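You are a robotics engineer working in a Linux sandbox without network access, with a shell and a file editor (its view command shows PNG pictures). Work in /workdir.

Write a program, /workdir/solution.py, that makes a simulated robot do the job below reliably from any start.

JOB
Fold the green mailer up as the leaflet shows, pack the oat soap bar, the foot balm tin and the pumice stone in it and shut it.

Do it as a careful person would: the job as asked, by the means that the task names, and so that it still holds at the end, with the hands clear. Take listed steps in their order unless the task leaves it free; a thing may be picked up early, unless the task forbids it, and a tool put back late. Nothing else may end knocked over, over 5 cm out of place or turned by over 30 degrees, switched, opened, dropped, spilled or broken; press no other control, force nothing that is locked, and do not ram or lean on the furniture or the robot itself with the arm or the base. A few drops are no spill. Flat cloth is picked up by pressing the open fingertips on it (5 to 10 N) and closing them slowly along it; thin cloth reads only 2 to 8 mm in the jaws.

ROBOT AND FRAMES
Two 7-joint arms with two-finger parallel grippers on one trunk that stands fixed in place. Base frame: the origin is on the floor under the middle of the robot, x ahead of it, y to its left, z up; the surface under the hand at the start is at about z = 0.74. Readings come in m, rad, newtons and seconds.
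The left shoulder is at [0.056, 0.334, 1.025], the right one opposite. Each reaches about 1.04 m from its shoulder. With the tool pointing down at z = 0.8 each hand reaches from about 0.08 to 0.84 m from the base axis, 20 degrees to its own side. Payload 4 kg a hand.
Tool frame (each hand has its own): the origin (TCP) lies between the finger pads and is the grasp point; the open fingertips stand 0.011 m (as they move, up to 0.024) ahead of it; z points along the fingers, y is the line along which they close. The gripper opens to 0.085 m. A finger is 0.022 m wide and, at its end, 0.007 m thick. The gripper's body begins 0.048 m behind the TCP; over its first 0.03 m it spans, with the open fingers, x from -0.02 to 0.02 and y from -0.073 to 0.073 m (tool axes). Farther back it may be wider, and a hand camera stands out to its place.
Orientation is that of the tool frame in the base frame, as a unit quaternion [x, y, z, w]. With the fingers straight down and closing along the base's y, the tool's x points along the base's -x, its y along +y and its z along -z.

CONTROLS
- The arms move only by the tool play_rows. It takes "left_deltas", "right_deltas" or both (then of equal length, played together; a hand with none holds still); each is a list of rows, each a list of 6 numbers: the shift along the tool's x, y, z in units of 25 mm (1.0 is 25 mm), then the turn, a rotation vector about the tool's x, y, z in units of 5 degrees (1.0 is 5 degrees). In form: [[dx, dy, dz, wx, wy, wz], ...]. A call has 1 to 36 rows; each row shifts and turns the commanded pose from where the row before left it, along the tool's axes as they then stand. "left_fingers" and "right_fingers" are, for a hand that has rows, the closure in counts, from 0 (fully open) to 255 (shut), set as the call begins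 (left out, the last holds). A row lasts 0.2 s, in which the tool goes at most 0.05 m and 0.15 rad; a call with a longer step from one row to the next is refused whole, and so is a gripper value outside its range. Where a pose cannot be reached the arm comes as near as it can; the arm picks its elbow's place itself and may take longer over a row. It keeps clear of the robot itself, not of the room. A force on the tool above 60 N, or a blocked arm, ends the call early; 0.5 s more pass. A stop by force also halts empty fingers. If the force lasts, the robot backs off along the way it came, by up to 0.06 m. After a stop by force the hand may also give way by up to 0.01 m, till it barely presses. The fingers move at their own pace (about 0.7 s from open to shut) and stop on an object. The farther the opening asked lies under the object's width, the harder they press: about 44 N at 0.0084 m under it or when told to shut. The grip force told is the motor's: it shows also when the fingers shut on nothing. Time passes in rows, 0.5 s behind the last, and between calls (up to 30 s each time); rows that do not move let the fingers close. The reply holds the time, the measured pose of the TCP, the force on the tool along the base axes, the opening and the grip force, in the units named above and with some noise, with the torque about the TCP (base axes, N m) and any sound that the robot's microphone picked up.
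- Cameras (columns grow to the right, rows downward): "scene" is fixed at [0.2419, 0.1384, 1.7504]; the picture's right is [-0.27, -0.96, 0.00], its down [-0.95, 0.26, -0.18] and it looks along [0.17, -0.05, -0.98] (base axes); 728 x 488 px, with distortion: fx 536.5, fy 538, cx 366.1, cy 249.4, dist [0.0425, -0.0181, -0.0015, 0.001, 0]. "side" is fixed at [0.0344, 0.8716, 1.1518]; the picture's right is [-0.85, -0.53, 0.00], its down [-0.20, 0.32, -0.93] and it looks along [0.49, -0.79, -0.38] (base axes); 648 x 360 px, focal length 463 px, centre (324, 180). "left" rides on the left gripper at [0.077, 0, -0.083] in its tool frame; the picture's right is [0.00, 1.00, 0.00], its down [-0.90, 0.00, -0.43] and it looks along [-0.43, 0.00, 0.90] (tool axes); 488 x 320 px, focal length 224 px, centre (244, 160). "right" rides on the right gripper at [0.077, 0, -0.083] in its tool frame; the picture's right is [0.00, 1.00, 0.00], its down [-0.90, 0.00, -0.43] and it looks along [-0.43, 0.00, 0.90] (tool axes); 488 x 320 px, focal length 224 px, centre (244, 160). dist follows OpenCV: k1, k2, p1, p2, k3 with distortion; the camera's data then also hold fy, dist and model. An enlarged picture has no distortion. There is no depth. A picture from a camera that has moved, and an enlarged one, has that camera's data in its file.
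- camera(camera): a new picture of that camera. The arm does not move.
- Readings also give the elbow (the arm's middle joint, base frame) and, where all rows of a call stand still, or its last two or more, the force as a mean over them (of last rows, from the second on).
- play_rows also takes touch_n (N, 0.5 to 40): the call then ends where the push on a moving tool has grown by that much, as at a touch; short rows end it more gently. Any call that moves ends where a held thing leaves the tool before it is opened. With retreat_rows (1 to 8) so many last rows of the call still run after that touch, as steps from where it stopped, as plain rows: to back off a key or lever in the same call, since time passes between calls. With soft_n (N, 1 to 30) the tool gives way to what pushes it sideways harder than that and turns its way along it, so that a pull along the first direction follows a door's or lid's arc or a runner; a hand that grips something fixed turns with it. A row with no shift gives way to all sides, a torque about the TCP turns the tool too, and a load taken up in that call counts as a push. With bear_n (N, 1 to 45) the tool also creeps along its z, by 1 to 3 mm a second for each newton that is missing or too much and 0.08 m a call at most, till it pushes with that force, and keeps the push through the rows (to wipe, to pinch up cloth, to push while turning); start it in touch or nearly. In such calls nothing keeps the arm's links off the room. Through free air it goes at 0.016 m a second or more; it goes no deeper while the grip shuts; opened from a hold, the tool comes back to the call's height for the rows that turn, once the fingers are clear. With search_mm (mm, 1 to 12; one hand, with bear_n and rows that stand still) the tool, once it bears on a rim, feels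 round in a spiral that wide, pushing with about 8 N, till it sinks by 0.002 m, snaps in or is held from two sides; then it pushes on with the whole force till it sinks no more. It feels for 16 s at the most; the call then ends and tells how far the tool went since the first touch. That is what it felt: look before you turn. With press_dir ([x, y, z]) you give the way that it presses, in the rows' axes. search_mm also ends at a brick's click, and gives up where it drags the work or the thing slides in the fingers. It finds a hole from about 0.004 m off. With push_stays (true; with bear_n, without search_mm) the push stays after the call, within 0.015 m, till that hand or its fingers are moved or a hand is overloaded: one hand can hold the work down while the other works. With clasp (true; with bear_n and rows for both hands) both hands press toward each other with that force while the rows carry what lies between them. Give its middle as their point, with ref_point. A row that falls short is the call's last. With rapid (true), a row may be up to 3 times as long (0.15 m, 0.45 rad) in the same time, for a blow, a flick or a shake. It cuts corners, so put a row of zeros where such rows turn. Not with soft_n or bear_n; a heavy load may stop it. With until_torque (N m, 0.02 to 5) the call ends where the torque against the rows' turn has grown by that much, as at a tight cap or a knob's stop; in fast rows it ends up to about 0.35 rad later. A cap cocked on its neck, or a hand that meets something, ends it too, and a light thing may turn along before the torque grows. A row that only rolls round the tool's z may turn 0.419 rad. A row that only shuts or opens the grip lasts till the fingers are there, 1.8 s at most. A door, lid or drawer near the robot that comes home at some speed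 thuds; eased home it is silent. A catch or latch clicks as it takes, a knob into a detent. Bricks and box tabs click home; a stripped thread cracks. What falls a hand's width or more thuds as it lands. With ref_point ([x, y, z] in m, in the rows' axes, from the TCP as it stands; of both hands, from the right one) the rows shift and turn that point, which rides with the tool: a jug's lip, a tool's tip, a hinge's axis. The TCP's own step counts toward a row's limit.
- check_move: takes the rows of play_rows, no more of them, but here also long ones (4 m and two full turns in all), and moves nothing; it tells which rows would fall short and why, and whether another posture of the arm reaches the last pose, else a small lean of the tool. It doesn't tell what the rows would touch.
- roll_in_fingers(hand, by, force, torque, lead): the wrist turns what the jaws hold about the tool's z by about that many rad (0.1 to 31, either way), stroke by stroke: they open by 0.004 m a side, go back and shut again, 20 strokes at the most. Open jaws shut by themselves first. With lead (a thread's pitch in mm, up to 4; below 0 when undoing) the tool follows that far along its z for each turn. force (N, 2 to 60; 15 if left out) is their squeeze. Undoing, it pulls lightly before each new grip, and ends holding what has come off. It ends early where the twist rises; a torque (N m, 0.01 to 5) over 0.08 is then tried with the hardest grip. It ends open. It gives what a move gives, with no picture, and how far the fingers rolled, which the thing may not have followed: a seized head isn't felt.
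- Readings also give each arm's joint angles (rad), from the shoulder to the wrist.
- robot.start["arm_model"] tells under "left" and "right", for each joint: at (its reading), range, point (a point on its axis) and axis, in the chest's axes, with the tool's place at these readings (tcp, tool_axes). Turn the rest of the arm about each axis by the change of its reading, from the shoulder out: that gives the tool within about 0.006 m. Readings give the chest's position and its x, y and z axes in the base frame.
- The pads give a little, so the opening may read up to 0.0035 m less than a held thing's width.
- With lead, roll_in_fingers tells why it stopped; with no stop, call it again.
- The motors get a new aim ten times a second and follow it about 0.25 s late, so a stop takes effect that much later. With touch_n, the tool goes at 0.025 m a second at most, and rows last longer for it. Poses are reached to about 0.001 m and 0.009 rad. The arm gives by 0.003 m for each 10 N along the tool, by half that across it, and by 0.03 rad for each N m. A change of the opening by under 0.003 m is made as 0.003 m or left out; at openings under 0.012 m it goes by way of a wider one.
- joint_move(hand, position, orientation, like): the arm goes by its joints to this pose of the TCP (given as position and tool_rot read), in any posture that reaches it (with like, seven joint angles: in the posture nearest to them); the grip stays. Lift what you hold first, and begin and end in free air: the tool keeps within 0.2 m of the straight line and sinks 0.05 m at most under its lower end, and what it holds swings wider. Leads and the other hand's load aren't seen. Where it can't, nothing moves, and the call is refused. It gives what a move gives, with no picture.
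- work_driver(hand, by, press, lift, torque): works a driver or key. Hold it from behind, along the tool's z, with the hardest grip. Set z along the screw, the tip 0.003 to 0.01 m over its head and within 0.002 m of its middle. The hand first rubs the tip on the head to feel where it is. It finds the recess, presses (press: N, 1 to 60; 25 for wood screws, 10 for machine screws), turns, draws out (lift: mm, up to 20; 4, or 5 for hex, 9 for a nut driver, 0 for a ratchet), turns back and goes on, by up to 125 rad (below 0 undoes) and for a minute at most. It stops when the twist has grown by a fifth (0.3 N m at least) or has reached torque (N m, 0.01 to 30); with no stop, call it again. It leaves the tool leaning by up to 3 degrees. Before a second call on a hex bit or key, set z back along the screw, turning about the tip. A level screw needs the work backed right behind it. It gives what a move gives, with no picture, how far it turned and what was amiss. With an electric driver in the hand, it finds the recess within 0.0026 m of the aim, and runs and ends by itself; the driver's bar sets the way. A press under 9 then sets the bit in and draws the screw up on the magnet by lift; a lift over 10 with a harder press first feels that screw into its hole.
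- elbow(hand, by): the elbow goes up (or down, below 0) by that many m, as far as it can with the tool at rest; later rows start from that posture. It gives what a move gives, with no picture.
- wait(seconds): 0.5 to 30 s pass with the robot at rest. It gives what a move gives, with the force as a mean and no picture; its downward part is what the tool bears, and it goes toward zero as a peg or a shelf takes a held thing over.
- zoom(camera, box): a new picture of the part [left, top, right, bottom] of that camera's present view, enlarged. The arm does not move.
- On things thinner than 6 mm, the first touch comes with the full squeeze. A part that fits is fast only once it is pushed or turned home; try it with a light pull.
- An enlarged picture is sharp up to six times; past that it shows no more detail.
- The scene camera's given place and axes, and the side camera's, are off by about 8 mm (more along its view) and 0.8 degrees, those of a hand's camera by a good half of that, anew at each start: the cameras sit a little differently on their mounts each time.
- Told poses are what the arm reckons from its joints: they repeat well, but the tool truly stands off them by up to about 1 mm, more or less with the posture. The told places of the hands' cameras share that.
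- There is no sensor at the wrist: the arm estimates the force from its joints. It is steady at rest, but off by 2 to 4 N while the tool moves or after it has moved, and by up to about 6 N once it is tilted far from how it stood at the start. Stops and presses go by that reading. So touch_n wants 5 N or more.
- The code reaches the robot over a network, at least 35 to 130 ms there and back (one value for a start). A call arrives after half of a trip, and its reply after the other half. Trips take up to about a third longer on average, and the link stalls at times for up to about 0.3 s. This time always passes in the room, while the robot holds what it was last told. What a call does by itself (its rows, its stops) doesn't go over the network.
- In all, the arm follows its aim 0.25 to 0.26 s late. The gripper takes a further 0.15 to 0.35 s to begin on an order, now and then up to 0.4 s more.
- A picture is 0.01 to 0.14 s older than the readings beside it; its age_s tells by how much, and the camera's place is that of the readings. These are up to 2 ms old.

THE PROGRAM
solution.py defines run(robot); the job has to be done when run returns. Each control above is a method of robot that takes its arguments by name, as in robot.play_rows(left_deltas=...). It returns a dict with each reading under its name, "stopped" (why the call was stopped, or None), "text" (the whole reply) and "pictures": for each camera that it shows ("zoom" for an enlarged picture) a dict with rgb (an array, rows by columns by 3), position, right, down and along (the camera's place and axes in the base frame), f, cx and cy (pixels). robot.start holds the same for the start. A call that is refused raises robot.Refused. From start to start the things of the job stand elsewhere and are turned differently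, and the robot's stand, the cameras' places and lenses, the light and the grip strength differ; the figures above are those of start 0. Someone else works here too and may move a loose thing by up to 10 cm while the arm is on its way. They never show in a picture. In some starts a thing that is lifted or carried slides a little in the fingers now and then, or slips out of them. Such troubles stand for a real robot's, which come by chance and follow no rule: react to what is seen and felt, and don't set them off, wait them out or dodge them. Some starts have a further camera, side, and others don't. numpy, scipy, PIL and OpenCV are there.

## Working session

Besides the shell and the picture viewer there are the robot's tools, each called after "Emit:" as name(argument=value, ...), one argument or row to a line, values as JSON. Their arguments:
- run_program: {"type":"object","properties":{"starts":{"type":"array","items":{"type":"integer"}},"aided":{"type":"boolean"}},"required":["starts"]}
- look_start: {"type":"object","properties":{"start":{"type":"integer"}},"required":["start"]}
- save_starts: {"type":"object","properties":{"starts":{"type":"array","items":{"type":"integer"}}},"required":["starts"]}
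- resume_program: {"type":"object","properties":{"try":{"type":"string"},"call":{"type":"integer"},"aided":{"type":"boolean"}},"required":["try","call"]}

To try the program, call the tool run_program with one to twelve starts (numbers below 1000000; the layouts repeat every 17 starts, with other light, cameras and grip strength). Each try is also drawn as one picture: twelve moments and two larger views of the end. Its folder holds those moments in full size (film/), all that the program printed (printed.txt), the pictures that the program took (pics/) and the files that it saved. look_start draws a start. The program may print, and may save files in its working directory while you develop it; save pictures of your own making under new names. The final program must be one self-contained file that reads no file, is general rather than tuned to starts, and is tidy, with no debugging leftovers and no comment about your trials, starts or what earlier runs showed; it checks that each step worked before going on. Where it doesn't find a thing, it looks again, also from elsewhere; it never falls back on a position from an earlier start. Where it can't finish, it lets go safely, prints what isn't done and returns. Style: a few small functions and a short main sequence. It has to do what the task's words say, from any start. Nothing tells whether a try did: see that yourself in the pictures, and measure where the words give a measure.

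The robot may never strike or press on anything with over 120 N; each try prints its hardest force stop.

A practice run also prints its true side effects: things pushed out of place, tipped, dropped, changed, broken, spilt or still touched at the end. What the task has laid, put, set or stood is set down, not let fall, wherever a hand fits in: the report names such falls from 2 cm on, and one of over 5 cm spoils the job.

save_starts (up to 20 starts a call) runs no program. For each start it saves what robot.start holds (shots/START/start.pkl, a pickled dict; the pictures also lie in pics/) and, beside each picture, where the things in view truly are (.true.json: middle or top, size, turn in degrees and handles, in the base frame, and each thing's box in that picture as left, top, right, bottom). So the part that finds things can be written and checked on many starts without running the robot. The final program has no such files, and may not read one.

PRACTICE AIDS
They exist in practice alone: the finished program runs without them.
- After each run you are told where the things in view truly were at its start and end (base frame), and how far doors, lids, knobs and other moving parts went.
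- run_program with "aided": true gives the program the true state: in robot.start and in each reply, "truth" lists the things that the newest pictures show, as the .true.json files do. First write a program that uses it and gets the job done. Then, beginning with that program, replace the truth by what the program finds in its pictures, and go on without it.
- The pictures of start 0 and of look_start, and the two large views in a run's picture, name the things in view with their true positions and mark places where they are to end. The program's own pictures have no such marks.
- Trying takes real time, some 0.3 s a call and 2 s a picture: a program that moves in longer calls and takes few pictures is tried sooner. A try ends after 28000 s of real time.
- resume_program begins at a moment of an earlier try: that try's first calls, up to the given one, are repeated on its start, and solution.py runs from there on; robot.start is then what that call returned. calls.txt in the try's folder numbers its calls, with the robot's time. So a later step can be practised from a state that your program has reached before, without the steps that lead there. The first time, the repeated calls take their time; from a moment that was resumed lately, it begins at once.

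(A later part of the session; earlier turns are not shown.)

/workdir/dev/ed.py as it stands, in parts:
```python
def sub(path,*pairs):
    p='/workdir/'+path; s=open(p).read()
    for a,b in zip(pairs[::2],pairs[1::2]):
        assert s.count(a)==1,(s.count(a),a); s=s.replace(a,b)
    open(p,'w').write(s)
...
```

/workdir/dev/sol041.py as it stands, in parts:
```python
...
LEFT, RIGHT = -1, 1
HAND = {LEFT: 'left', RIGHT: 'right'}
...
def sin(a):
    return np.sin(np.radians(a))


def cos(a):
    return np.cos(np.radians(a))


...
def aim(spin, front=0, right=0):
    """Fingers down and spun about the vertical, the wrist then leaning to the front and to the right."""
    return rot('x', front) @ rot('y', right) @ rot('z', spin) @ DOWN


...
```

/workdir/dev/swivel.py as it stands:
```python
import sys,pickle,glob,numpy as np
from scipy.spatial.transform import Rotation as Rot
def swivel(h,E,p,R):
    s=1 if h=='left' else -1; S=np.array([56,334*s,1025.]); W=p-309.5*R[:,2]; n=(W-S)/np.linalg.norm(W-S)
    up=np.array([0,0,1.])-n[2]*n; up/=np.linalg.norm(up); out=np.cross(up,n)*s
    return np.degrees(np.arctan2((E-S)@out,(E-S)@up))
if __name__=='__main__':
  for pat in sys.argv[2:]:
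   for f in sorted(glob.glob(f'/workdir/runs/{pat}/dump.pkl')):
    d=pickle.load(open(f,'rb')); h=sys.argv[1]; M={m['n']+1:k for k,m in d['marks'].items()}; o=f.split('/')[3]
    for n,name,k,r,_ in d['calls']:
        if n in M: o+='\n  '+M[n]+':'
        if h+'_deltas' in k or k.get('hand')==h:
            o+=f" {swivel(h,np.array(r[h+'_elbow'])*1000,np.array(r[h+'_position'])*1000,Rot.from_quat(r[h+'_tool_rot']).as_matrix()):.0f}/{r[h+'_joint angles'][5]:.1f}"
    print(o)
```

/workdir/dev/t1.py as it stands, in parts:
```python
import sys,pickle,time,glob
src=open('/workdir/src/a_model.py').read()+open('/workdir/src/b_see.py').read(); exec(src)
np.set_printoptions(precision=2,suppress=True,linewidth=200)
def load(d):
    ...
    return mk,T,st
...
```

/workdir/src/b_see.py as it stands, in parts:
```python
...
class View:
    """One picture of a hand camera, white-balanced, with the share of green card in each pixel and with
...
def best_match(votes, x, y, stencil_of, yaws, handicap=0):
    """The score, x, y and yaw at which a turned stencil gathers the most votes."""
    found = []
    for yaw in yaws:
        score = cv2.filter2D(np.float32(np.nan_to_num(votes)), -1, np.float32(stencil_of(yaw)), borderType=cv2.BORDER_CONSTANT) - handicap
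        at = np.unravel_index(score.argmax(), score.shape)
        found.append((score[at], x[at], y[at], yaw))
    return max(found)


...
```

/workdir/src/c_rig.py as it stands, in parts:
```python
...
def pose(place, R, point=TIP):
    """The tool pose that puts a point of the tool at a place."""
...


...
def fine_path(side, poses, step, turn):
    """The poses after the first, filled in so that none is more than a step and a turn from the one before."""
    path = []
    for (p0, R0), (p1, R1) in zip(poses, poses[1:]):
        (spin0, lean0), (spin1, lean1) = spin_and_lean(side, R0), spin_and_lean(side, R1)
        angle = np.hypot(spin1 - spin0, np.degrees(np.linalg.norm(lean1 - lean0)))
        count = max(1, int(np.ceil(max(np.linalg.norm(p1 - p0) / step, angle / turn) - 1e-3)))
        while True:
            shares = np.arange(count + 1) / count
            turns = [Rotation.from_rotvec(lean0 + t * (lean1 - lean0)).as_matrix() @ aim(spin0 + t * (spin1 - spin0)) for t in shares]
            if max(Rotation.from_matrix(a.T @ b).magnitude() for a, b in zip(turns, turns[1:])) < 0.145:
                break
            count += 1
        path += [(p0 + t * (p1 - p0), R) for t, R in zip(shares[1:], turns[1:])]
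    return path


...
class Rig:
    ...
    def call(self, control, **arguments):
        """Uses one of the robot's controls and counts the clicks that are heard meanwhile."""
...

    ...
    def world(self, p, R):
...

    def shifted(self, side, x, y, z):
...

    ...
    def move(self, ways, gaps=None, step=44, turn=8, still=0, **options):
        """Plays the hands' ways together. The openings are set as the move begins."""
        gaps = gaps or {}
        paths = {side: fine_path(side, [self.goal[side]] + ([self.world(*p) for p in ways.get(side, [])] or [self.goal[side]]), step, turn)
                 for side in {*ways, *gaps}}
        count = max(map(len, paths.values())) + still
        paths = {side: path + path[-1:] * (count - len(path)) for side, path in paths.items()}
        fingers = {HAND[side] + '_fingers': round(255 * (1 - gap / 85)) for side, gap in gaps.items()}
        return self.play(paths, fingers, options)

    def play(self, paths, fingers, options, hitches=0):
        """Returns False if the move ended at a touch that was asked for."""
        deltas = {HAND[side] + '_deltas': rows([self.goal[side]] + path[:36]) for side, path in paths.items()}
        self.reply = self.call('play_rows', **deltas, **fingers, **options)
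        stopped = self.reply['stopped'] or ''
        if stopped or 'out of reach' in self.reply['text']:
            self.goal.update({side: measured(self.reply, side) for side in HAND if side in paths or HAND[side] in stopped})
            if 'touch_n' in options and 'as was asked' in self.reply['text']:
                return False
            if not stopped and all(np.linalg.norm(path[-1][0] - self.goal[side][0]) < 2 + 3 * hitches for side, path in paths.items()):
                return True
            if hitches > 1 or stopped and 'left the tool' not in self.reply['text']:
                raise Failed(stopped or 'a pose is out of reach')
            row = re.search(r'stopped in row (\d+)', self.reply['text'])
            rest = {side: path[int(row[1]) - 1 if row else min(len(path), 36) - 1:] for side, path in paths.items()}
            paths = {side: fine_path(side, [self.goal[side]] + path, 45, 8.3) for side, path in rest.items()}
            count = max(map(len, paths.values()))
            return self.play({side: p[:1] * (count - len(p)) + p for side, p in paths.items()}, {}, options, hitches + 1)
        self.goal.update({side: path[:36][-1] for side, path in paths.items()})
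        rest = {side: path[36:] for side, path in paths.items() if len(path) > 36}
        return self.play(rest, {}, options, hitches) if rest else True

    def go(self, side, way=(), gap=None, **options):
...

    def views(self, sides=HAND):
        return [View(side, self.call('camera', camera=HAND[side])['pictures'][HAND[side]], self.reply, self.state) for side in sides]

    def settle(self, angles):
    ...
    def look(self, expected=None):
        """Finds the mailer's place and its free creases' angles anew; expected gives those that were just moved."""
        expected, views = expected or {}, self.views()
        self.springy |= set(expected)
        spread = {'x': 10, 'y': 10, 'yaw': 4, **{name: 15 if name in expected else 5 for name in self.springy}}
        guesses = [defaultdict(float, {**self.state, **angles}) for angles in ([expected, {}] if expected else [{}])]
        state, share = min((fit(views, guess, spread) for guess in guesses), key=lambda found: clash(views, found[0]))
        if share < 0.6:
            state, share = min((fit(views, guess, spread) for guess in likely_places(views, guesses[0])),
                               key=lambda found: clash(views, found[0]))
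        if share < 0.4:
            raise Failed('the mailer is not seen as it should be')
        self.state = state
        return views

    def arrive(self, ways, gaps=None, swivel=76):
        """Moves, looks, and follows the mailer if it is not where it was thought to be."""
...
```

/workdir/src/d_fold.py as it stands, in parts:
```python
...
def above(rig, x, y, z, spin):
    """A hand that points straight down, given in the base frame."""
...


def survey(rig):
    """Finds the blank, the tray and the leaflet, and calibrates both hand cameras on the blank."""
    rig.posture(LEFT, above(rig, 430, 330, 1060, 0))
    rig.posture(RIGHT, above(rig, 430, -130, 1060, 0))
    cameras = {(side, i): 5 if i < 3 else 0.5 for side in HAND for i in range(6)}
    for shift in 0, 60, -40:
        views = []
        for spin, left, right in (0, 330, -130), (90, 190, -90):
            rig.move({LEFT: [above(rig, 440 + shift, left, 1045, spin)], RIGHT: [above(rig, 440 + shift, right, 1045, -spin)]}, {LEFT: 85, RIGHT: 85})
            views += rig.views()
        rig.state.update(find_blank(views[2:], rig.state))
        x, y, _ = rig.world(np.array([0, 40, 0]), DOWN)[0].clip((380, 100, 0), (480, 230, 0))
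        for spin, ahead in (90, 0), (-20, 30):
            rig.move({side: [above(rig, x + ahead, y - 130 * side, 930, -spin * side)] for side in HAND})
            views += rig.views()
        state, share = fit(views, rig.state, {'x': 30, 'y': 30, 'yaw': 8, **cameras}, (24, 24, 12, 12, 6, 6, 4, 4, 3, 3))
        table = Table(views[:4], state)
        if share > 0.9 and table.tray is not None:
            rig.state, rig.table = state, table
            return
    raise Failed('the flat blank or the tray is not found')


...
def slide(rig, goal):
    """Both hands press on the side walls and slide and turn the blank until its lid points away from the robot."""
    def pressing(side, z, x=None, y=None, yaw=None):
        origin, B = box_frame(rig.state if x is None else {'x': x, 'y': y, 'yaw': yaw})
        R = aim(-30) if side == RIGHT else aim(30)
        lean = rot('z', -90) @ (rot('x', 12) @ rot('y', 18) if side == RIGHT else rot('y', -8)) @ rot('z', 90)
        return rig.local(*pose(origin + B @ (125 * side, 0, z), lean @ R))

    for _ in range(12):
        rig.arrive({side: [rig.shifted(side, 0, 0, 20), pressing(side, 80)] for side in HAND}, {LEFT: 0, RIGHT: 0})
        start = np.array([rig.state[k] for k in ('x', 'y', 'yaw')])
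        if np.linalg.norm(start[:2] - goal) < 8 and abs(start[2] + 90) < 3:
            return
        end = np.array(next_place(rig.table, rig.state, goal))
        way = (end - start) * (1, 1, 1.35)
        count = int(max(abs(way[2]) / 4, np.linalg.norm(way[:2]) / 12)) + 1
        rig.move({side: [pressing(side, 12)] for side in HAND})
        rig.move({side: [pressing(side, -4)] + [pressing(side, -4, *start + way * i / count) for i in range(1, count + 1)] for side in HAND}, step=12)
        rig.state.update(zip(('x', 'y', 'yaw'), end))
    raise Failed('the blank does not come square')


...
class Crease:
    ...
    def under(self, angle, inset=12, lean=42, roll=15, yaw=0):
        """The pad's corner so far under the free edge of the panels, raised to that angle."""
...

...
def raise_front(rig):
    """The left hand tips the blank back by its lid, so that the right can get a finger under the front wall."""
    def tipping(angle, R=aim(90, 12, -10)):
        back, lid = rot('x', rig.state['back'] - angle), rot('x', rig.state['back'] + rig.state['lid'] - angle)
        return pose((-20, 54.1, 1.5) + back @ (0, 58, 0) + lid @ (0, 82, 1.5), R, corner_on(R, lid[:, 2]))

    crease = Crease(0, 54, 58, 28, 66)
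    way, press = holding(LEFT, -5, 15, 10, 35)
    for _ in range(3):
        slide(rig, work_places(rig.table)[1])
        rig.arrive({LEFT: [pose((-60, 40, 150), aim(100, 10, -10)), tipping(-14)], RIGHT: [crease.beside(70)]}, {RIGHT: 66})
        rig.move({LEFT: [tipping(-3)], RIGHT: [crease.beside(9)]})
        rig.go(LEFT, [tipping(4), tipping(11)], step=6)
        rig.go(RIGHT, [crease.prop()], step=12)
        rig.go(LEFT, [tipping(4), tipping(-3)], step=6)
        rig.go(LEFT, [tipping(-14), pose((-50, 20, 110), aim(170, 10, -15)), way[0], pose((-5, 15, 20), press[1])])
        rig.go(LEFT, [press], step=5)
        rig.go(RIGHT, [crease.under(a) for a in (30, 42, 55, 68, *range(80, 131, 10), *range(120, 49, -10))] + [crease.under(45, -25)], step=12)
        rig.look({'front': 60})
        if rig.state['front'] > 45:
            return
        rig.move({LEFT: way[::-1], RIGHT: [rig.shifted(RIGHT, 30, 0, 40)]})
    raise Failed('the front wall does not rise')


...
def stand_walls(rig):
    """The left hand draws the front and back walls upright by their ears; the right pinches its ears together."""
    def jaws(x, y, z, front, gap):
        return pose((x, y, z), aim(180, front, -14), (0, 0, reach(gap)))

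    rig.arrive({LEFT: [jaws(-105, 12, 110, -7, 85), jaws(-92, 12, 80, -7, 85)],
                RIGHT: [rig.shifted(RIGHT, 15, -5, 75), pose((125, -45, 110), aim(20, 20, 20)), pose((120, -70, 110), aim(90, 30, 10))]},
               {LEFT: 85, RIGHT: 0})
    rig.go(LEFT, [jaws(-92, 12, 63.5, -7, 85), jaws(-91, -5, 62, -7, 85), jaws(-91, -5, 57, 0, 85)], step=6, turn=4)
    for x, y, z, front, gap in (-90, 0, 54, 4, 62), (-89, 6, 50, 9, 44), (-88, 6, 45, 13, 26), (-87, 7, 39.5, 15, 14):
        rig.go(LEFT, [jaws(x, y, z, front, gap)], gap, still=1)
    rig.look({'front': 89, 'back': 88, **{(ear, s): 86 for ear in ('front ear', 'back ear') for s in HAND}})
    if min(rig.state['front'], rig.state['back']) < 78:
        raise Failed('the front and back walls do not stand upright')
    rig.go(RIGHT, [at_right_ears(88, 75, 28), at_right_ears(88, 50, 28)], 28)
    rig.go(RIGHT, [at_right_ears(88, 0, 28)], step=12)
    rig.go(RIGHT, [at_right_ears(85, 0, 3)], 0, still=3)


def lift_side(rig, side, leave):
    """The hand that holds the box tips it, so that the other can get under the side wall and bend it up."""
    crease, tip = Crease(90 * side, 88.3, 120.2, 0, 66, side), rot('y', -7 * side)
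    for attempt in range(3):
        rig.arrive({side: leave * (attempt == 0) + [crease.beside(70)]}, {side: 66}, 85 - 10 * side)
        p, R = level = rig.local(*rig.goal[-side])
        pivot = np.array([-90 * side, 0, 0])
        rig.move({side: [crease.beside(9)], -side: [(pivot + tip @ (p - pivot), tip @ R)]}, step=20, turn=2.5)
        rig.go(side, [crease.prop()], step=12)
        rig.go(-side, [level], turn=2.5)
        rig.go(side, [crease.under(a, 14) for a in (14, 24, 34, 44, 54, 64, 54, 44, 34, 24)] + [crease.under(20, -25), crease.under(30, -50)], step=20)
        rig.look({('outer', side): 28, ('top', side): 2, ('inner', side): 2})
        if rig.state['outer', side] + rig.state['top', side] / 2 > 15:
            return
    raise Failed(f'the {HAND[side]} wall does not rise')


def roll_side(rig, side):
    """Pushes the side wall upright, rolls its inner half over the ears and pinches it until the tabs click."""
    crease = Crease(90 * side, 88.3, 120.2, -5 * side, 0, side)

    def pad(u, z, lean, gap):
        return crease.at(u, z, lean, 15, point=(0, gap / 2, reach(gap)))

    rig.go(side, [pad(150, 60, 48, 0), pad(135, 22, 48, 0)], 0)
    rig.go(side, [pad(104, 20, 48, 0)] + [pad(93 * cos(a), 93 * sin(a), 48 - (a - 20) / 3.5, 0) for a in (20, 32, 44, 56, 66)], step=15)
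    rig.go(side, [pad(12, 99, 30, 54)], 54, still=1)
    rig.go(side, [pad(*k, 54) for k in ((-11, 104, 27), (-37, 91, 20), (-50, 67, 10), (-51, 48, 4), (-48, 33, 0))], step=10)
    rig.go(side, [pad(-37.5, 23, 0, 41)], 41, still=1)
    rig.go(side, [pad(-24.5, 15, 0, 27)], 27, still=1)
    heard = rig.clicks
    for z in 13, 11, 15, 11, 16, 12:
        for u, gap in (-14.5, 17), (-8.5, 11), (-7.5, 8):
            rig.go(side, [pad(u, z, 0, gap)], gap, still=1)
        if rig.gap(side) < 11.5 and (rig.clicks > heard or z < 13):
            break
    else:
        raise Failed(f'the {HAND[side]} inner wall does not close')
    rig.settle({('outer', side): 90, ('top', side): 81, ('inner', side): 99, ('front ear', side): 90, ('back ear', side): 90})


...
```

```bash
cd /workdir && cp -r src /tmp/src_before && python3 - <<'E'
import sys; sys.path.insert(0,'dev')
from ed import *
sub('src/b_see.py',
"""        score = cv2.filter2D(np.float32(np.nan_to_num(votes)), -1, np.float32(stencil_of(yaw)), borderType=cv2.BORDER_CONSTANT) - handicap
""","""        score = cv2.filter2D(votes, -1, np.float32(stencil_of(yaw)), borderType=cv2.BORDER_CONSTANT) - handicap
""",
"""    found = []
    for yaw in yaws:""","""    found, votes = [], np.float32(np.nan_to_num(votes))
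    for yaw in yaws:""")
sub('src/c_rig.py',
"""        self.state = state
        return views
""","""        self.state = state
""",
"""            turns = [Rotation.from_rotvec(lean0 + t * (lean1 - lean0)).as_matrix() @ aim(spin0 + t * (spin1 - spin0)) for t in shares]
""","""            turns = [Rotation.from_rotvec(lean0 + t * (lean1 - lean0)).as_matrix() @ aim(spin0 + t * (spin1 - spin0))
                     for t in shares]
""",
"""        paths = {side: fine_path(side, [self.goal[side]] + ([self.world(*p) for p in ways.get(side, [])] or [self.goal[side]]), step, turn)
                 for side in {*ways, *gaps}}
""","""        ways = {side: [self.world(*p) for p in ways.get(side, [])] or [self.goal[side]] for side in {*ways, *gaps}}
        paths = {side: fine_path(side, [self.goal[side]] + way, step, turn) for side, way in ways.items()}
""",
"""            if not stopped and all(np.linalg.norm(path[-1][0] - self.goal[side][0]) < 2 + 3 * hitches for side, path in paths.items()):
""","""            short = max(np.linalg.norm(path[-1][0] - self.goal[side][0]) for side, path in paths.items())
            if not stopped and short < 2 + 3 * hitches:
""",
"""        return [View(side, self.call('camera', camera=HAND[side])['pictures'][HAND[side]], self.reply, self.state) for side in sides]
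""","""        pictures = {side: self.call('camera', camera=HAND[side])['pictures'][HAND[side]] for side in sides}
        return [View(side, picture, self.reply, self.state) for side, picture in pictures.items()]
""")
sub('src/d_fold.py',
"""            rig.move({LEFT: [above(rig, 440 + shift, left, 1045, spin)], RIGHT: [above(rig, 440 + shift, right, 1045, -spin)]}, {LEFT: 85, RIGHT: 85})
""","""            rig.move({LEFT: [above(rig, 440 + shift, left, 1045, spin)], RIGHT: [above(rig, 440 + shift, right, 1045, -spin)]},
                     {LEFT: 85, RIGHT: 85})
""",
"""        rig.move({side: [pressing(side, -4)] + [pressing(side, -4, *start + way * i / count) for i in range(1, count + 1)] for side in HAND}, step=12)
""","""        rig.move({side: [pressing(side, -4, *start + way * i / count) for i in range(count + 1)] for side in HAND}, step=12)
""",
"""        rig.go(RIGHT, [crease.under(a) for a in (30, 42, 55, 68, *range(80, 131, 10), *range(120, 49, -10))] + [crease.under(45, -25)], step=12)
""","""        swing = [crease.under(a) for a in (30, 42, 55, 68, *range(80, 131, 10), *range(120, 49, -10))]
        rig.go(RIGHT, swing + [crease.under(45, -25)], step=12)
""",
"""    rig.arrive({LEFT: [jaws(-105, 12, 110, -7, 85), jaws(-92, 12, 80, -7, 85)],
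                RIGHT: [rig.shifted(RIGHT, 15, -5, 75), pose((125, -45, 110), aim(20, 20, 20)), pose((120, -70, 110), aim(90, 30, 10))]},
               {LEFT: 85, RIGHT: 0})
""","""    aside = [rig.shifted(RIGHT, 15, -5, 75), pose((125, -45, 110), aim(20, 20, 20)), pose((120, -70, 110), aim(90, 30, 10))]
    rig.arrive({LEFT: [jaws(-105, 12, 110, -7, 85), jaws(-92, 12, 80, -7, 85)], RIGHT: aside}, {LEFT: 85, RIGHT: 0})
""",
"""        rig.go(side, [crease.under(a, 14) for a in (14, 24, 34, 44, 54, 64, 54, 44, 34, 24)] + [crease.under(20, -25), crease.under(30, -50)], step=20)
""","""        swing = [crease.under(a, 14) for a in (*range(14, 65, 10), *range(54, 23, -10))]
        rig.go(side, swing + [crease.under(20, -25), crease.under(30, -50)], step=20)
""",
"""    rig.go(side, [pad(104, 20, 48, 0)] + [pad(93 * cos(a), 93 * sin(a), 48 - (a - 20) / 3.5, 0) for a in (20, 32, 44, 56, 66)], step=15)
""","""    upright = [pad(93 * cos(a), 93 * sin(a), 48 - (a - 20) / 3.5, 0) for a in (20, 32, 44, 56, 66)]
    rig.go(side, [pad(104, 20, 48, 0)] + upright, step=15)
""")
E
awk 'length>130 {print FILENAME": "FNR": "$0}' src/*.py; sed -n 1,200p dev/dry2.py | head -60
```

```text
"""kinematic dry run of the final-style program: dry2.py layout..."""
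import sys,types,pickle,glob,numpy as np; sys.path.insert(0,'/workdir/dev')
from arm import Arm,Rot
from swivel import swivel
from collections import defaultdict
np.set_printoptions(precision=2,suppress=True,linewidth=200)
src=''.join(open(f).read() for f in sorted(glob.glob('/workdir/src/*.py')))
m=types.ModuleType('m'); exec(compile(src,'/workdir/solution.py','exec'),m.__dict__)
TB=pickle.load(open('/workdir/dev/tables.pkl','rb'))
class Fake:
    class Refused(Exception): pass
    def __init__(s):
        D=np.diag([-1.,1,-1]); s.P={'left':[np.array([513,360,1030.]),D.copy(),85],'right':[np.array([531,-113,1013.]),D.copy(),85]}
        s.arm={h:Arm(h) for h in s.P}; s.Q={h:[] for h in s.P}; s.t=0; s.n=0; s.el=0; s.step=''; s.start=s.reply(); s.pics=0
    def reply(s):
        r={'left_force':[0,0,30],'right_force':[0,0,30],'text':'heard: click','stopped':None,'t':s.t,'pictures':{}}
        for h,(p,R,g) in s.P.items(): r.update({h+'_position':p/1000,h+'_tool_rot':Rot.from_matrix(R).as_quat(),h+'_finger_gap':max(g,2)/1000,h+'_force':[0,0,0],h+'_gripper_force':20,h+'_elbow':s.arm[h].fk(s.arm[h].q)[3][3]})
        return r
    def play_rows(s,**k):
        s.n+=1
        for h in s.P:
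            if h+'_fingers' in k: s.P[h][2]=85*(1-k[h+'_fingers']/255); assert 0<=k[h+'_fingers']<=255
        n=len(k.get('left_deltas') or k['right_deltas']); s.t+=.2*n+.6; assert 0<n<=36
        for i in range(n):
            for h,v in s.P.items():
                if h+'_deltas' in k:
                    assert len(k[h+'_deltas'])==n
                    d=np.array(k[h+'_deltas'][i]); assert np.linalg.norm(d[:3])<=2 and np.linalg.norm(d[3:])*5<=8.59,(s.step,d)
                    v[0]=v[0]+v[1]@d[:3]*25; v[1]=v[1]@Rot.from_rotvec(np.radians(d[3:]*5)).as_matrix()
                    a=s.arm[h]; a.q=a.ik(v[0]/1000,v[1],n=8); e=np.linalg.norm(a.fk(a.q)[0]*1000-v[0])
                    bad=[f'j{j+1}={a.q[j]:.2f}' for j in range(7) if not a.rng[j,0]+.04<a.q[j]<a.rng[j,1]-.04]+[f'err{e:.0f}']*int(e>1); sw=swivel(h,a.fk(a.q)[3][3]*1000,v[0],v[1]); bad+=[f'sw={sw:.0f}']*int(sw<15 or sw>110)+[f'w0={a.q[5]:.2f}']*int(a.q[5]<.05)
                    if bad: s.Q[h].append((s.step,s.n,bad))
        return s.reply()
    def joint_move(s,hand,position,orientation,like):
        s.n+=1; s.t+=3; s.P[hand][0]=np.array(position)*1000; s.P[hand][1]=Rot.from_quat(orientation).as_matrix(); a=s.arm[hand]; a.q=a.ik(s.P[hand][0]/1000,s.P[hand][1],np.array(like),30); return s.reply()
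    def elbow(s,hand,by):
        a=s.arm[hand]; p,R,_,P=a.fk(a.q); z=P[3,2]+by; s.t+=2; s.el+=1
        for _ in range(300):
            _,_,J,P=a.fk(a.q); nv=np.linalg.svd(J)[2][-1]; dz=a.fk(a.q+nv*1e-4)[3][3,2]-P[3,2]
            if (P[3,2]-z)*by>0: break
            a.q=a.ik(p,R,a.q+nv*.02*np.sign(dz*by),2)
        return s.reply()
    def __getattr__(s,n): return lambda **k:s.reply()
def views(self,sides=m.HAND): self.robot.pics+=len(sides); return [0]
def look(self,expected=None,sides=m.HAND): self.state.update(expected or {}); return views(self,sides)
m.Rig.views,m.Rig.look=views,look
m.holds=lambda *a:True; m.contents=lambda *a:0; _it=__import__("itertools").cycle([(50,0),(-50,0),(0,0)]); m.newcomer=lambda *a:next(_it); m.Rig.gap=lambda s,side:5
for L in map(int,sys.argv[1:]):
    tb,st=TB[L] if isinstance(TB[L][0],dict) and 'edge' in TB[L][0] else TB[L][::-1]
    table=m.Table.__new__(m.Table); table.__dict__.update(tb)
    m.find_blank=lambda *a:{k:st[k] for k in('x','y','yaw')}; m.fit=lambda v,s,*a:(s,1); T=m.Table; m.Table=lambda *a:table
    m.find_thing=lambda th,*a:np.r_[table.tray+{'p':(-40,-60),'o':(60,0),'f':(0,60)}[th.name[0]],{'p':30,'o':110,'f':0}[th.name[0]]]
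    f=Fake(); rig=m.Rig(f); print('layout',L,'edge',table.edge,'tray',table.tray,'blank',[round(st[k]) for k in('x','y','yaw')],'work',np.array(m.work_places(table)).ravel())
    _np=m.next_place
    def nxt(*a): r=_np(*a); print('   ->',np.round(r),end=''); return r
    m.next_place=nxt
    for step in m.STEPS: f.step=step.__name__; step(rig)
    m.Table=T; m.next_place=_np
    print(f'\n   t={f.t:.0f} calls={f.n} pics={f.pics} elbows={f.el}')
    for h,Q in f.Q.items():
```

```bash
cd /workdir && python3 dev/dry2.py 0 3 2>&1 | cut -c1-220 | tail -14; python3 dev/mk.py final && cp solution.py dev/sol051.py && wc -l solution.py && tail -22 solution.py
```

```text
Traceback (most recent call last):
  File "/workdir/dev/dry2.py", line 49, in <module>
    tb,st=TB[L] if isinstance(TB[L][0],dict) and 'edge' in TB[L][0] else TB[L][::-1]
                              ~~^^^
KeyError: 0
1252 solution.py
        if rig.state['lid'] > 85 and rig.state['tuck'] > 80:
            return
    raise Failed('the lid does not stay shut with its flap inside')


STEPS = (survey, square_up, raise_back, raise_front, fold_right_ears, fold_left_ears, stand_walls, roll_left_wall,
         roll_right_wall, finish_box, hold_lid, pack, bend_tuck, fold_wings, tuck_in, shut_lid)


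def run(robot):
    rig, undone = Rig(robot), list(STEPS)
    try:
        while undone:
            undone[0](rig)
            undone.pop(0)
        print('The mailer is folded, packed and shut.')
    except (Failed, robot.Refused) as problem:
        print(f'Stopped: {problem}. Not done:', ', '.join(step.__name__.replace('_', ' ') for step in undone))
    try:
        rig.let_go()
    except (Failed, robot.Refused) as problem:
        print(f'The hands are not clear: {problem}')
```

```bash
cd /workdir && python3 - <<'E'
import pickle
TB=pickle.load(open('/workdir/dev/tables.pkl','rb')); print(type(TB), list(TB)[:20] if isinstance(TB,dict) else len(TB)); k=list(TB)[0] if isinstance(TB,dict) else 0; print(type(TB[k]), list(TB[k])[:8] if isinstance(TB[k],dict) else [type(x) for x in TB[k]])
E
python3 dev/dry2.py 3 2>&1 | cut -c1-200 | tail -8
```

```text
<class 'dict'> [1, 10, 12, 13, 2, 3, 4, 5, 9]
<class 'tuple'> [<class 'dict'>, <class 'dict'>]
layout 3 edge 372.0 tray [ 612. -188.] blank [559, 157, -29] work [432. 215. 517. 215.]
   -> [472. 215. -55.]   -> [432. 215. -81.]   -> [432. 215. -90.]   -> [517. 215. -90.]
   t=428 calls=209 pics=84 elbows=22
   left {'raise_back': 'j6=2.10@24'}
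   right {'fold_wings': 'sw=110@192'}
```

Emit:
run_program(
  starts=[119,120,121,122,123,124,125,126,127,128],
  aided=false,
)

```text
start 119: the program ran to its end; ended at 464 s after 310 calls; force stops 0; side effects: none; picture: runs/051_start119/film.png
truly, at the start (base frame, m): green mailer middle [0.405, 0.232, 0.741], turned -72.0 degrees; oat soap bar middle [0.469, -0.124, 0.755], turned 89.0 degrees; green mailer inside top [0.409, 0.233, 0.743], turned -72.0 degrees; foot balm tin middle [0.391, -0.122, 0.754], turned 89.0 degrees; pumice stone middle [0.313, -0.12, 0.755], turned 89.0 degrees; gift tray middle [0.391, -0.122, 0.746], turned 89.0 degrees; green mailer back wall middle [0.485, 0.258, 0.741], turned to -0.0 degrees (shut 90.0, open 0.0); green mailer lid middle [0.562, 0.282, 0.741], turned to -0.0 degrees (shut 90.0, open 0.0); green mailer left back ear middle [0.45, 0.361, 0.741], turned to 0.0 degrees (shut 90.0, open 0.0); green mailer right back ear middle [0.516, 0.154, 0.741], turned to 0.0 degrees (shut 90.0, open 0.0); green mailer right inner wall middle [0.461, 0.059, 0.741], turned to 0.0 degrees (shut 90.0, open 0.0); green mailer left lid wing middle [0.533, 0.376, 0.741], turned to 0.0 degrees (shut 90.0, open 0.0); green mailer right lid wing middle [0.592, 0.189, 0.741], turned to 0.0 degrees (shut 90.0, open 0.0); green mailer left outer wall middle [0.37, 0.344, 0.741], turned to -0.0 degrees (shut 90.0, open 0.0); green mailer right outer wall middle [0.441, 0.12, 0.741], turned to -0.0 degrees (shut 90.0, open 0.0); green mailer front wall middle [0.327, 0.207, 0.741], turned to 0.0 degrees (shut 90.0, open 0.0)
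truly, at the end (base frame, m): green mailer middle [0.443, 0.219, 0.741], turned -86.0 degrees; oat soap bar middle [0.452, 0.169, 0.754], turned -176.0 degrees; green mailer inside top [0.447, 0.219, 0.743], turned -86.0 degrees; foot balm tin middle [0.426, 0.218, 0.754], turned 93.0 degrees; pumice stone middle [0.441, 0.266, 0.754], turned -175.0 degrees; green mailer right wall top middle [0.449, 0.134, 0.799], turned to 92.7 degrees (shut 90.0, open 0.0); green mailer lid middle [0.443, 0.219, 0.798], turned to 89.9 degrees (shut 90.0, open 0.0); green mailer tuck flap middle [0.392, 0.215, 0.772], turned to 89.7 degrees (shut 90.0, open 0.0); green mailer front wall middle [0.389, 0.215, 0.77], turned to 89.2 degrees (shut 90.0, open 0.0); green mailer right lid wing middle [0.448, 0.142, 0.777], turned to 88.9 degrees (shut 90.0, open 0.0); green mailer right front ear middle [0.418, 0.132, 0.769], turned to 89.5 degrees (shut 90.0, open 0.0); green mailer right inner wall middle [0.449, 0.138, 0.771], turned to 86.6 degrees (shut 90.0, open 0.0); green mailer right outer wall middle [0.449, 0.13, 0.771], turned to 89.5 degrees (shut 90.0, open 0.0); green mailer left wall top middle [0.437, 0.304, 0.799], turned to 92.7 degrees (shut 90.0, open 0.0); green mailer right back ear middle [0.478, 0.136, 0.769], turned to 89.5 degrees (shut 90.0, open 0.0); green mailer left outer wall middle [0.437, 0.307, 0.771], turned to 89.5 degrees (shut 90.0, open 0.0)
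truly, parts that move: green mailer back wall turns from 90 (shut) to 0 (open) degrees: -0 at the start, -0 to 91.3 on the way, 91.2 at the end; green mailer lid turns from 90 (shut) to 0 (open) degrees: -0 at the start, -0.6 to 89.9 on the way, 89.9 at the end; green mailer left back ear turns from 90 (shut) to 0 (open) degrees: 0 at the start, 0 to 162.3 on the way, 89.5 at the end; green mailer right back ear turns from 90 (shut) to 0 (open) degrees: 0 at the start, 0 to 160.3 on the way, 89.5 at the end; green mailer right inner wall turns from 90 (shut) to 0 (open) degrees: 0 at the start, 0 to 107.7 on the way, 86.6 at the end; green mailer left lid wing turns from 90 (shut) to 0 (open) degrees: 0 at the start, -0.4 to 153.2 on the way, 91.2 at the end; green mailer right lid wing turns from 90 (shut) to 0 (open) degrees: 0 at the start, 0 to 122.9 on the way, 88.9 at the end; green mailer left outer wall turns from 90 (shut) to 0 (open) degrees: -0 at the start, -0 to 90.4 on the way, 89.5 at the end
The mailer is folded, packed and shut.

start 120: the program ran to its end; ended at 540 s after 344 calls; force stops 0; side effects: none; picture: runs/051_start120/film.png
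truly, at the start (base frame, m): green mailer middle [0.368, 0.275, 0.741], turned -120.0 degrees; oat soap bar middle [0.339, -0.006, 0.755], turned -109.0 degrees; green mailer inside top [0.372, 0.273, 0.743], turned -120.0 degrees; foot balm tin middle [0.413, -0.032, 0.754], turned -109.0 degrees; pumice stone middle [0.486, -0.057, 0.755], turned -109.0 degrees; green mailer left back ear middle [0.493, 0.328, 0.741], turned to 0.0 degrees (shut 90.0, open 0.0); green mailer left inner wall middle [0.459, 0.432, 0.741], turned to 0.0 degrees (shut 90.0, open 0.0); green mailer left lid wing middle [0.56, 0.278, 0.741], turned to 0.0 degrees (shut 90.0, open 0.0); green mailer left wall top middle [0.443, 0.405, 0.741], turned to 0.0 degrees (shut 90.0, open 0.0); gift tray middle [0.413, -0.032, 0.746], turned -109.0 degrees; green mailer left outer wall middle [0.427, 0.377, 0.741], turned to -0.0 degrees (shut 90.0, open 0.0); green mailer right lid wing middle [0.462, 0.108, 0.741], turned to 0.0 degrees (shut 90.0, open 0.0); green mailer right back ear middle [0.384, 0.14, 0.741], turned to 0.0 degrees (shut 90.0, open 0.0); green mailer back wall middle [0.44, 0.234, 0.741], turned to -0.0 degrees (shut 90.0, open 0.0); green mailer right inner wall middle [0.277, 0.118, 0.741], turned to 0.0 degrees (shut 90.0, open 0.0); green mailer lid middle [0.511, 0.193, 0.741], turned to -0.0 degrees (shut 90.0, open 0.0)
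truly, at the end (base frame, m): green mailer middle [0.465, 0.209, 0.741], turned -86.0 degrees; oat soap bar middle [0.467, 0.159, 0.754], turned 2.0 degrees; green mailer inside top [0.469, 0.21, 0.743], turned -86.0 degrees; foot balm tin middle [0.446, 0.207, 0.754], turned -101.0 degrees; pumice stone middle [0.464, 0.256, 0.754], turned 3.0 degrees; green mailer right wall top middle [0.47, 0.124, 0.8], turned to 87.9 degrees (shut 90.0, open 0.0); green mailer lid middle [0.465, 0.209, 0.798], turned to 90.3 degrees (shut 90.0, open 0.0); green mailer tuck flap middle [0.413, 0.206, 0.771], turned to 89.3 degrees (shut 90.0, open 0.0); green mailer front wall middle [0.41, 0.206, 0.77], turned to 89.2 degrees (shut 90.0, open 0.0); green mailer right front ear middle [0.44, 0.122, 0.769], turned to 89.5 degrees (shut 90.0, open 0.0); green mailer right lid wing middle [0.47, 0.132, 0.777], turned to 88.9 degrees (shut 90.0, open 0.0); green mailer right inner wall middle [0.47, 0.128, 0.771], turned to 91.4 degrees (shut 90.0, open 0.0); green mailer right outer wall middle [0.47, 0.121, 0.771], turned to 89.5 degrees (shut 90.0, open 0.0); green mailer left wall top middle [0.459, 0.294, 0.799], turned to 91.2 degrees (shut 90.0, open 0.0); green mailer right back ear middle [0.5, 0.126, 0.769], turned to 89.5 degrees (shut 90.0, open 0.0); green mailer left outer wall middle [0.459, 0.298, 0.771], turned to 89.5 degrees (shut 90.0, open 0.0)
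truly, parts that move: green mailer left back ear turns from 90 (shut) to 0 (open) degrees: 0 at the start, 0 to 161.4 on the way, 89.5 at the end; green mailer left inner wall turns from 90 (shut) to 0 (open) degrees: 0 at the start, 0 to 109 on the way, 88.1 at the end; green mailer left lid wing turns from 90 (shut) to 0 (open) degrees: 0 at the start, -0.3 to 147.4 on the way, 88.9 at the end; green mailer left wall top turns from 90 (shut) to 0 (open) degrees: 0 at the start, -0.5 to 99.3 on the way, 91.2 at the end; green mailer left outer wall turns from 90 (shut) to 0 (open) degrees: -0 at the start, -0 to 90.4 on the way, 89.5 at the end; green mailer right lid wing turns from 90 (shut) to 0 (open) degrees: 0 at the start, 0 to 129.8 on the way, 88.9 at the end; green mailer right back ear turns from 90 (shut) to 0 (open) degrees: 0 at the start, 0 to 160.4 on the way, 89.5 at the end; green mailer back wall turns from 90 (shut) to 0 (open) degrees: -0 at the start, -0 to 91.3 on the way, 91.1 at the end
The mailer is folded, packed and shut.

start 121: the program ran to its end; ended at 249 s after 174 calls; force stops 0; side effects: none; picture: runs/051_start121/film.png
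truly, at the start (base frame, m): green mailer middle [0.327, 0.173, 0.741], turned -98.0 degrees; oat soap bar middle [0.364, -0.155, 0.755], turned -71.0 degrees; green mailer inside top [0.331, 0.172, 0.743], turned -98.0 degrees; foot balm tin middle [0.437, -0.129, 0.754], turned -71.0 degrees; pumice stone middle [0.511, -0.103, 0.755], turned -71.0 degrees; gift tray middle [0.437, -0.129, 0.746], turned -71.0 degrees; green mailer left lid wing middle [0.504, 0.247, 0.741], turned to 0.0 degrees (shut 90.0, open 0.0); green mailer left back ear middle [0.423, 0.269, 0.741], turned to 0.0 degrees (shut 90.0, open 0.0); green mailer lid middle [0.49, 0.15, 0.741], turned to -0.0 degrees (shut 90.0, open 0.0); green mailer back wall middle [0.41, 0.161, 0.741], turned to -0.0 degrees (shut 90.0, open 0.0); green mailer tuck flap middle [0.567, 0.14, 0.741], turned to -0.0 degrees (shut 90.0, open 0.0); green mailer left outer wall middle [0.343, 0.289, 0.741], turned to -0.0 degrees (shut 90.0, open 0.0); green mailer right lid wing middle [0.477, 0.053, 0.741], turned to 0.0 degrees (shut 90.0, open 0.0); green mailer left wall top middle [0.348, 0.321, 0.741], turned to 0.0 degrees (shut 90.0, open 0.0); green mailer left inner wall middle [0.352, 0.353, 0.741], turned to 0.0 degrees (shut 90.0, open 0.0); green mailer right back ear middle [0.393, 0.054, 0.741], turned to 0.0 degrees (shut 90.0, open 0.0)
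truly, at the end (base frame, m): green mailer middle [0.347, 0.208, 0.786], turned -92.0 degrees; oat soap bar middle [0.364, -0.155, 0.755], turned -71.0 degrees; green mailer inside top [0.35, 0.208, 0.784], turned -92.0 degrees; foot balm tin middle [0.437, -0.129, 0.754], turned -71.0 degrees; pumice stone middle [0.511, -0.103, 0.755], turned -71.0 degrees; green mailer left front ear middle [0.354, 0.296, 0.844], turned to 83.1 degrees (shut 90.0, open 0.0); green mailer right front ear middle [0.347, 0.119, 0.844], turned to 79.3 degrees (shut 90.0, open 0.0); green mailer right inner wall middle [0.395, 0.109, 0.821], turned to 64.8 degrees (shut 90.0, open 0.0); green mailer left inner wall middle [0.402, 0.303, 0.821], turned to 69.2 degrees (shut 90.0, open 0.0); green mailer front wall middle [0.331, 0.209, 0.856], turned to 63.5 degrees (shut 90.0, open 0.0); green mailer left wall top middle [0.392, 0.33, 0.814], turned to 38.4 degrees (shut 90.0, open 0.0); green mailer right wall top middle [0.383, 0.082, 0.813], turned to 41.7 degrees (shut 90.0, open 0.0); green mailer left outer wall middle [0.37, 0.314, 0.799], turned to 52.2 degrees (shut 90.0, open 0.0); green mailer right outer wall middle [0.362, 0.101, 0.799], turned to 51.4 degrees (shut 90.0, open 0.0); green mailer right back ear middle [0.4, 0.118, 0.766], turned to 82.0 degrees (shut 90.0, open 0.0); green mailer left back ear middle [0.406, 0.294, 0.766], turned to 83.5 degrees (shut 90.0, open 0.0)
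truly, parts that move: green mailer left lid wing turns from 90 (shut) to 0 (open) degrees: 0 at the start, -0.3 to 2.9 on the way, 2.9 at the end; green mailer left back ear turns from 90 (shut) to 0 (open) degrees: 0 at the start, 0 to 164.1 on the way, 83.5 at the end; green mailer lid turns from 90 (shut) to 0 (open) degrees: -0 at the start, -4.6 to 8.3 on the way, -4.6 at the end; green mailer back wall turns from 90 (shut) to 0 (open) degrees: -0 at the start, -0 to 92.6 on the way, 81.6 at the end; green mailer tuck flap turns from 90 (shut) to 0 (open) degrees: -0 at the start, -0 to 2.2 on the way, 1.4 at the end; green mailer left outer wall turns from 90 (shut) to 0 (open) degrees: -0 at the start, -0 to 90.4 on the way, 52.2 at the end; green mailer right lid wing turns from 90 (shut) to 0 (open) degrees: 0 at the start, 0 to 0 on the way, 0 at the end; green mailer left wall top turns from 90 (shut) to 0 (open) degrees: 0 at the start, -4.1 to 71.7 on the way, 38.4 at the end
Stopped: the mailer is not seen as it should be. Not done: finish box, hold lid, pack, bend tuck, fold wings, tuck in, shut lid

start 122: the program ran to its end; ended at 305 s after 214 calls; force stops 0; side effects: none; picture: runs/051_start122/film.png
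truly, at the start (base frame, m): green mailer middle [0.559, 0.158, 0.741], turned -29.0 degrees; oat soap bar middle [0.543, -0.148, 0.755], turned -120.0 degrees; green mailer inside top [0.561, 0.161, 0.743], turned -29.0 degrees; foot balm tin middle [0.61, -0.187, 0.754], turned -120.0 degrees; pumice stone middle [0.678, -0.226, 0.755], turned -120.0 degrees; green mailer left outer wall middle [0.456, 0.215, 0.741], turned to -0.0 degrees (shut 90.0, open 0.0); green mailer front wall middle [0.519, 0.085, 0.741], turned to 0.0 degrees (shut 90.0, open 0.0); green mailer left front ear middle [0.425, 0.139, 0.741], turned to -0.0 degrees (shut 90.0, open 0.0); green mailer left wall top middle [0.428, 0.23, 0.741], turned to -0.0 degrees (shut 90.0, open 0.0); green mailer back wall middle [0.6, 0.231, 0.741], turned to -0.0 degrees (shut 90.0, open 0.0); green mailer left back ear middle [0.504, 0.282, 0.741], turned to 0.0 degrees (shut 90.0, open 0.0); green mailer left inner wall middle [0.4, 0.246, 0.741], turned to 0.0 degrees (shut 90.0, open 0.0); green mailer right outer wall middle [0.662, 0.101, 0.741], turned to -0.0 degrees (shut 90.0, open 0.0); green mailer left lid wing middle [0.553, 0.35, 0.741], turned to 0.0 degrees (shut 90.0, open 0.0); green mailer lid middle [0.639, 0.302, 0.741], turned to -0.0 degrees (shut 90.0, open 0.0); green mailer right front ear middle [0.615, 0.034, 0.741], turned to -0.0 degrees (shut 90.0, open 0.0)
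truly, at the end (base frame, m): green mailer middle [0.516, 0.21, 0.741], turned -90.0 degrees; oat soap bar middle [0.543, -0.148, 0.755], turned -120.0 degrees; green mailer inside top [0.52, 0.21, 0.743], turned -90.0 degrees; foot balm tin middle [0.61, -0.187, 0.754], turned -120.0 degrees; pumice stone middle [0.678, -0.226, 0.755], turned -120.0 degrees; green mailer left lid wing middle [0.571, 0.308, 0.853], turned to 0.1 degrees (shut 90.0, open 0.0); green mailer tuck flap middle [0.57, 0.21, 0.93], turned to 1.3 degrees (shut 90.0, open 0.0); green mailer left wall top middle [0.516, 0.296, 0.8], turned to 89.6 degrees (shut 90.0, open 0.0); green mailer lid middle [0.571, 0.21, 0.852], turned to 0.3 degrees (shut 90.0, open 0.0); green mailer left back ear middle [0.547, 0.295, 0.769], turned to 89.5 degrees (shut 90.0, open 0.0); green mailer left outer wall middle [0.516, 0.299, 0.771], turned to 89.5 degrees (shut 90.0, open 0.0); green mailer left inner wall middle [0.516, 0.292, 0.771], turned to 89.7 degrees (shut 90.0, open 0.0); green mailer left front ear middle [0.485, 0.295, 0.769], turned to 89.5 degrees (shut 90.0, open 0.0); green mailer back wall middle [0.57, 0.21, 0.771], turned to 89.5 degrees (shut 90.0, open 0.0); green mailer right lid wing middle [0.571, 0.112, 0.853], turned to 0.0 degrees (shut 90.0, open 0.0); green mailer front wall middle [0.462, 0.21, 0.77], turned to 89.5 degrees (shut 90.0, open 0.0)
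truly, parts that move: green mailer left outer wall turns from 90 (shut) to 0 (open) degrees: -0 at the start, -0 to 90.4 on the way, 89.5 at the end; green mailer front wall turns from 90 (shut) to 0 (open) degrees: 0 at the start, 0 to 92 on the way, 89.5 at the end; green mailer left front ear turns from 90 (shut) to 0 (open) degrees: -0 at the start, -0 to 162 on the way, 89.5 at the end; green mailer left wall top turns from 90 (shut) to 0 (open) degrees: -0 at the start, -0 to 99.2 on the way, 89.6 at the end; green mailer back wall turns from 90 (shut) to 0 (open) degrees: -0 at the start, -0 to 90.3 on the way, 89.5 at the end; green mailer left back ear turns from 90 (shut) to 0 (open) degrees: 0 at the start, 0 to 163.6 on the way, 89.5 at the end; green mailer left inner wall turns from 90 (shut) to 0 (open) degrees: 0 at the start, 0 to 99.1 on the way, 89.7 at the end; green mailer right outer wall turns from 90 (shut) to 0 (open) degrees: -0 at the start, -0 to 90.4 on the way, 89.5 at the end
Stopped: a pose is out of reach. Not done: pack, bend tuck, fold wings, tuck in, shut lid
The hands are not clear: a pose is out of reach

start 123: the program ran to its end; ended at 459 s after 318 calls; force stops 0; side effects: none; picture: runs/051_start123/film.png
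truly, at the start (base frame, m): green mailer middle [0.497, 0.214, 0.741], turned -51.0 degrees; oat soap bar middle [0.52, -0.063, 0.755], turned 79.0 degrees; green mailer inside top [0.5, 0.216, 0.743], turned -51.0 degrees; foot balm tin middle [0.444, -0.048, 0.754], turned 79.0 degrees; pumice stone middle [0.367, -0.032, 0.755], turned 79.0 degrees; gift tray middle [0.444, -0.048, 0.746], turned 79.0 degrees; green mailer left outer wall middle [0.423, 0.305, 0.741], turned to -0.0 degrees (shut 90.0, open 0.0); green mailer right front ear middle [0.503, 0.078, 0.741], turned to -0.0 degrees (shut 90.0, open 0.0); green mailer left wall top middle [0.402, 0.33, 0.741], turned to 0.0 degrees (shut 90.0, open 0.0); green mailer left inner wall middle [0.382, 0.354, 0.741], turned to 0.0 degrees (shut 90.0, open 0.0); green mailer left back ear middle [0.491, 0.35, 0.741], turned to 0.0 degrees (shut 90.0, open 0.0); green mailer right inner wall middle [0.613, 0.074, 0.741], turned to 0.0 degrees (shut 90.0, open 0.0); green mailer left front ear middle [0.365, 0.246, 0.741], turned to -0.0 degrees (shut 90.0, open 0.0); green mailer right wall top middle [0.593, 0.098, 0.741], turned to 0.0 degrees (shut 90.0, open 0.0); green mailer back wall middle [0.562, 0.267, 0.741], turned to -0.0 degrees (shut 90.0, open 0.0); green mailer left lid wing middle [0.563, 0.395, 0.741], turned to 0.0 degrees (shut 90.0, open 0.0)
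truly, at the end (base frame, m): green mailer middle [0.469, 0.215, 0.741], turned -86.0 degrees; oat soap bar middle [0.476, 0.166, 0.754], turned -177.0 degrees; green mailer inside top [0.473, 0.215, 0.743], turned -86.0 degrees; foot balm tin middle [0.451, 0.214, 0.754], turned 82.0 degrees; pumice stone middle [0.469, 0.262, 0.754], turned -177.0 degrees; green mailer right wall top middle [0.475, 0.13, 0.799], turned to 92.7 degrees (shut 90.0, open 0.0); green mailer lid middle [0.469, 0.215, 0.799], turned to 89.4 degrees (shut 90.0, open 0.0); green mailer tuck flap middle [0.417, 0.211, 0.773], turned to 90.2 degrees (shut 90.0, open 0.0); green mailer front wall middle [0.415, 0.211, 0.77], turned to 89.2 degrees (shut 90.0, open 0.0); green mailer right lid wing middle [0.474, 0.137, 0.778], turned to 88.9 degrees (shut 90.0, open 0.0); green mailer right front ear middle [0.444, 0.128, 0.769], turned to 89.5 degrees (shut 90.0, open 0.0); green mailer right inner wall middle [0.475, 0.134, 0.771], turned to 86.6 degrees (shut 90.0, open 0.0); green mailer right outer wall middle [0.475, 0.126, 0.771], turned to 89.5 degrees (shut 90.0, open 0.0); green mailer left wall top middle [0.463, 0.3, 0.8], turned to 86.9 degrees (shut 90.0, open 0.0); green mailer right back ear middle [0.504, 0.132, 0.769], turned to 89.5 degrees (shut 90.0, open 0.0); green mailer left lid wing middle [0.463, 0.292, 0.778], turned to 88.9 degrees (shut 90.0, open 0.0)
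truly, parts that move: green mailer left outer wall turns from 90 (shut) to 0 (open) degrees: -0 at the start, -0 to 90.4 on the way, 89.5 at the end; green mailer right front ear turns from 90 (shut) to 0 (open) degrees: -0 at the start, -0 to 159.9 on the way, 89.5 at the end; green mailer left wall top turns from 90 (shut) to 0 (open) degrees: 0 at the start, -0.2 to 99 on the way, 86.9 at the end; green mailer left inner wall turns from 90 (shut) to 0 (open) degrees: 0 at the start, 0 to 108.3 on the way, 92.4 at the end; green mailer left back ear turns from 90 (shut) to 0 (open) degrees: 0 at the start, 0 to 162.4 on the way, 89.5 at the end; green mailer right inner wall turns from 90 (shut) to 0 (open) degrees: 0 at the start, 0 to 107.1 on the way, 86.6 at the end; green mailer left front ear turns from 90 (shut) to 0 (open) degrees: -0 at the start, -0 to 162.4 on the way, 89.5 at the end; green mailer right wall top turns from 90 (shut) to 0 (open) degrees: 0 at the start, 0 to 99.4 on the way, 92.7 at the end
The mailer is folded, packed and shut.

start 124: the program ran to its end; ended at 475 s after 316 calls; force stops 0; side effects: none; picture: runs/051_start124/film.png
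truly, at the start (base frame, m): green mailer middle [0.368, 0.102, 0.741], turned -68.0 degrees; oat soap bar middle [0.313, -0.208, 0.755], turned -98.0 degrees; green mailer inside top [0.372, 0.103, 0.743], turned -68.0 degrees; foot balm tin middle [0.391, -0.218, 0.754], turned -98.0 degrees; pumice stone middle [0.468, -0.228, 0.755], turned -98.0 degrees; green mailer right lid wing middle [0.558, 0.073, 0.741], turned to 0.0 degrees (shut 90.0, open 0.0); green mailer lid middle [0.52, 0.164, 0.741], turned to -0.0 degrees (shut 90.0, open 0.0); green mailer right back ear middle [0.485, 0.032, 0.741], turned to 0.0 degrees (shut 90.0, open 0.0); green mailer back wall middle [0.445, 0.133, 0.741], turned to -0.0 degrees (shut 90.0, open 0.0); green mailer tuck flap middle [0.592, 0.193, 0.741], turned to -0.0 degrees (shut 90.0, open 0.0); green mailer right outer wall middle [0.412, -0.007, 0.741], turned to -0.0 degrees (shut 90.0, open 0.0); green mailer left lid wing middle [0.484, 0.255, 0.741], turned to 0.0 degrees (shut 90.0, open 0.0); gift tray middle [0.391, -0.218, 0.746], turned -98.0 degrees; green mailer right wall top middle [0.425, -0.037, 0.741], turned to 0.0 degrees (shut 90.0, open 0.0); green mailer left back ear middle [0.403, 0.233, 0.741], turned to 0.0 degrees (shut 90.0, open 0.0); green mailer right inner wall middle [0.437, -0.067, 0.741], turned to 0.0 degrees (shut 90.0, open 0.0)
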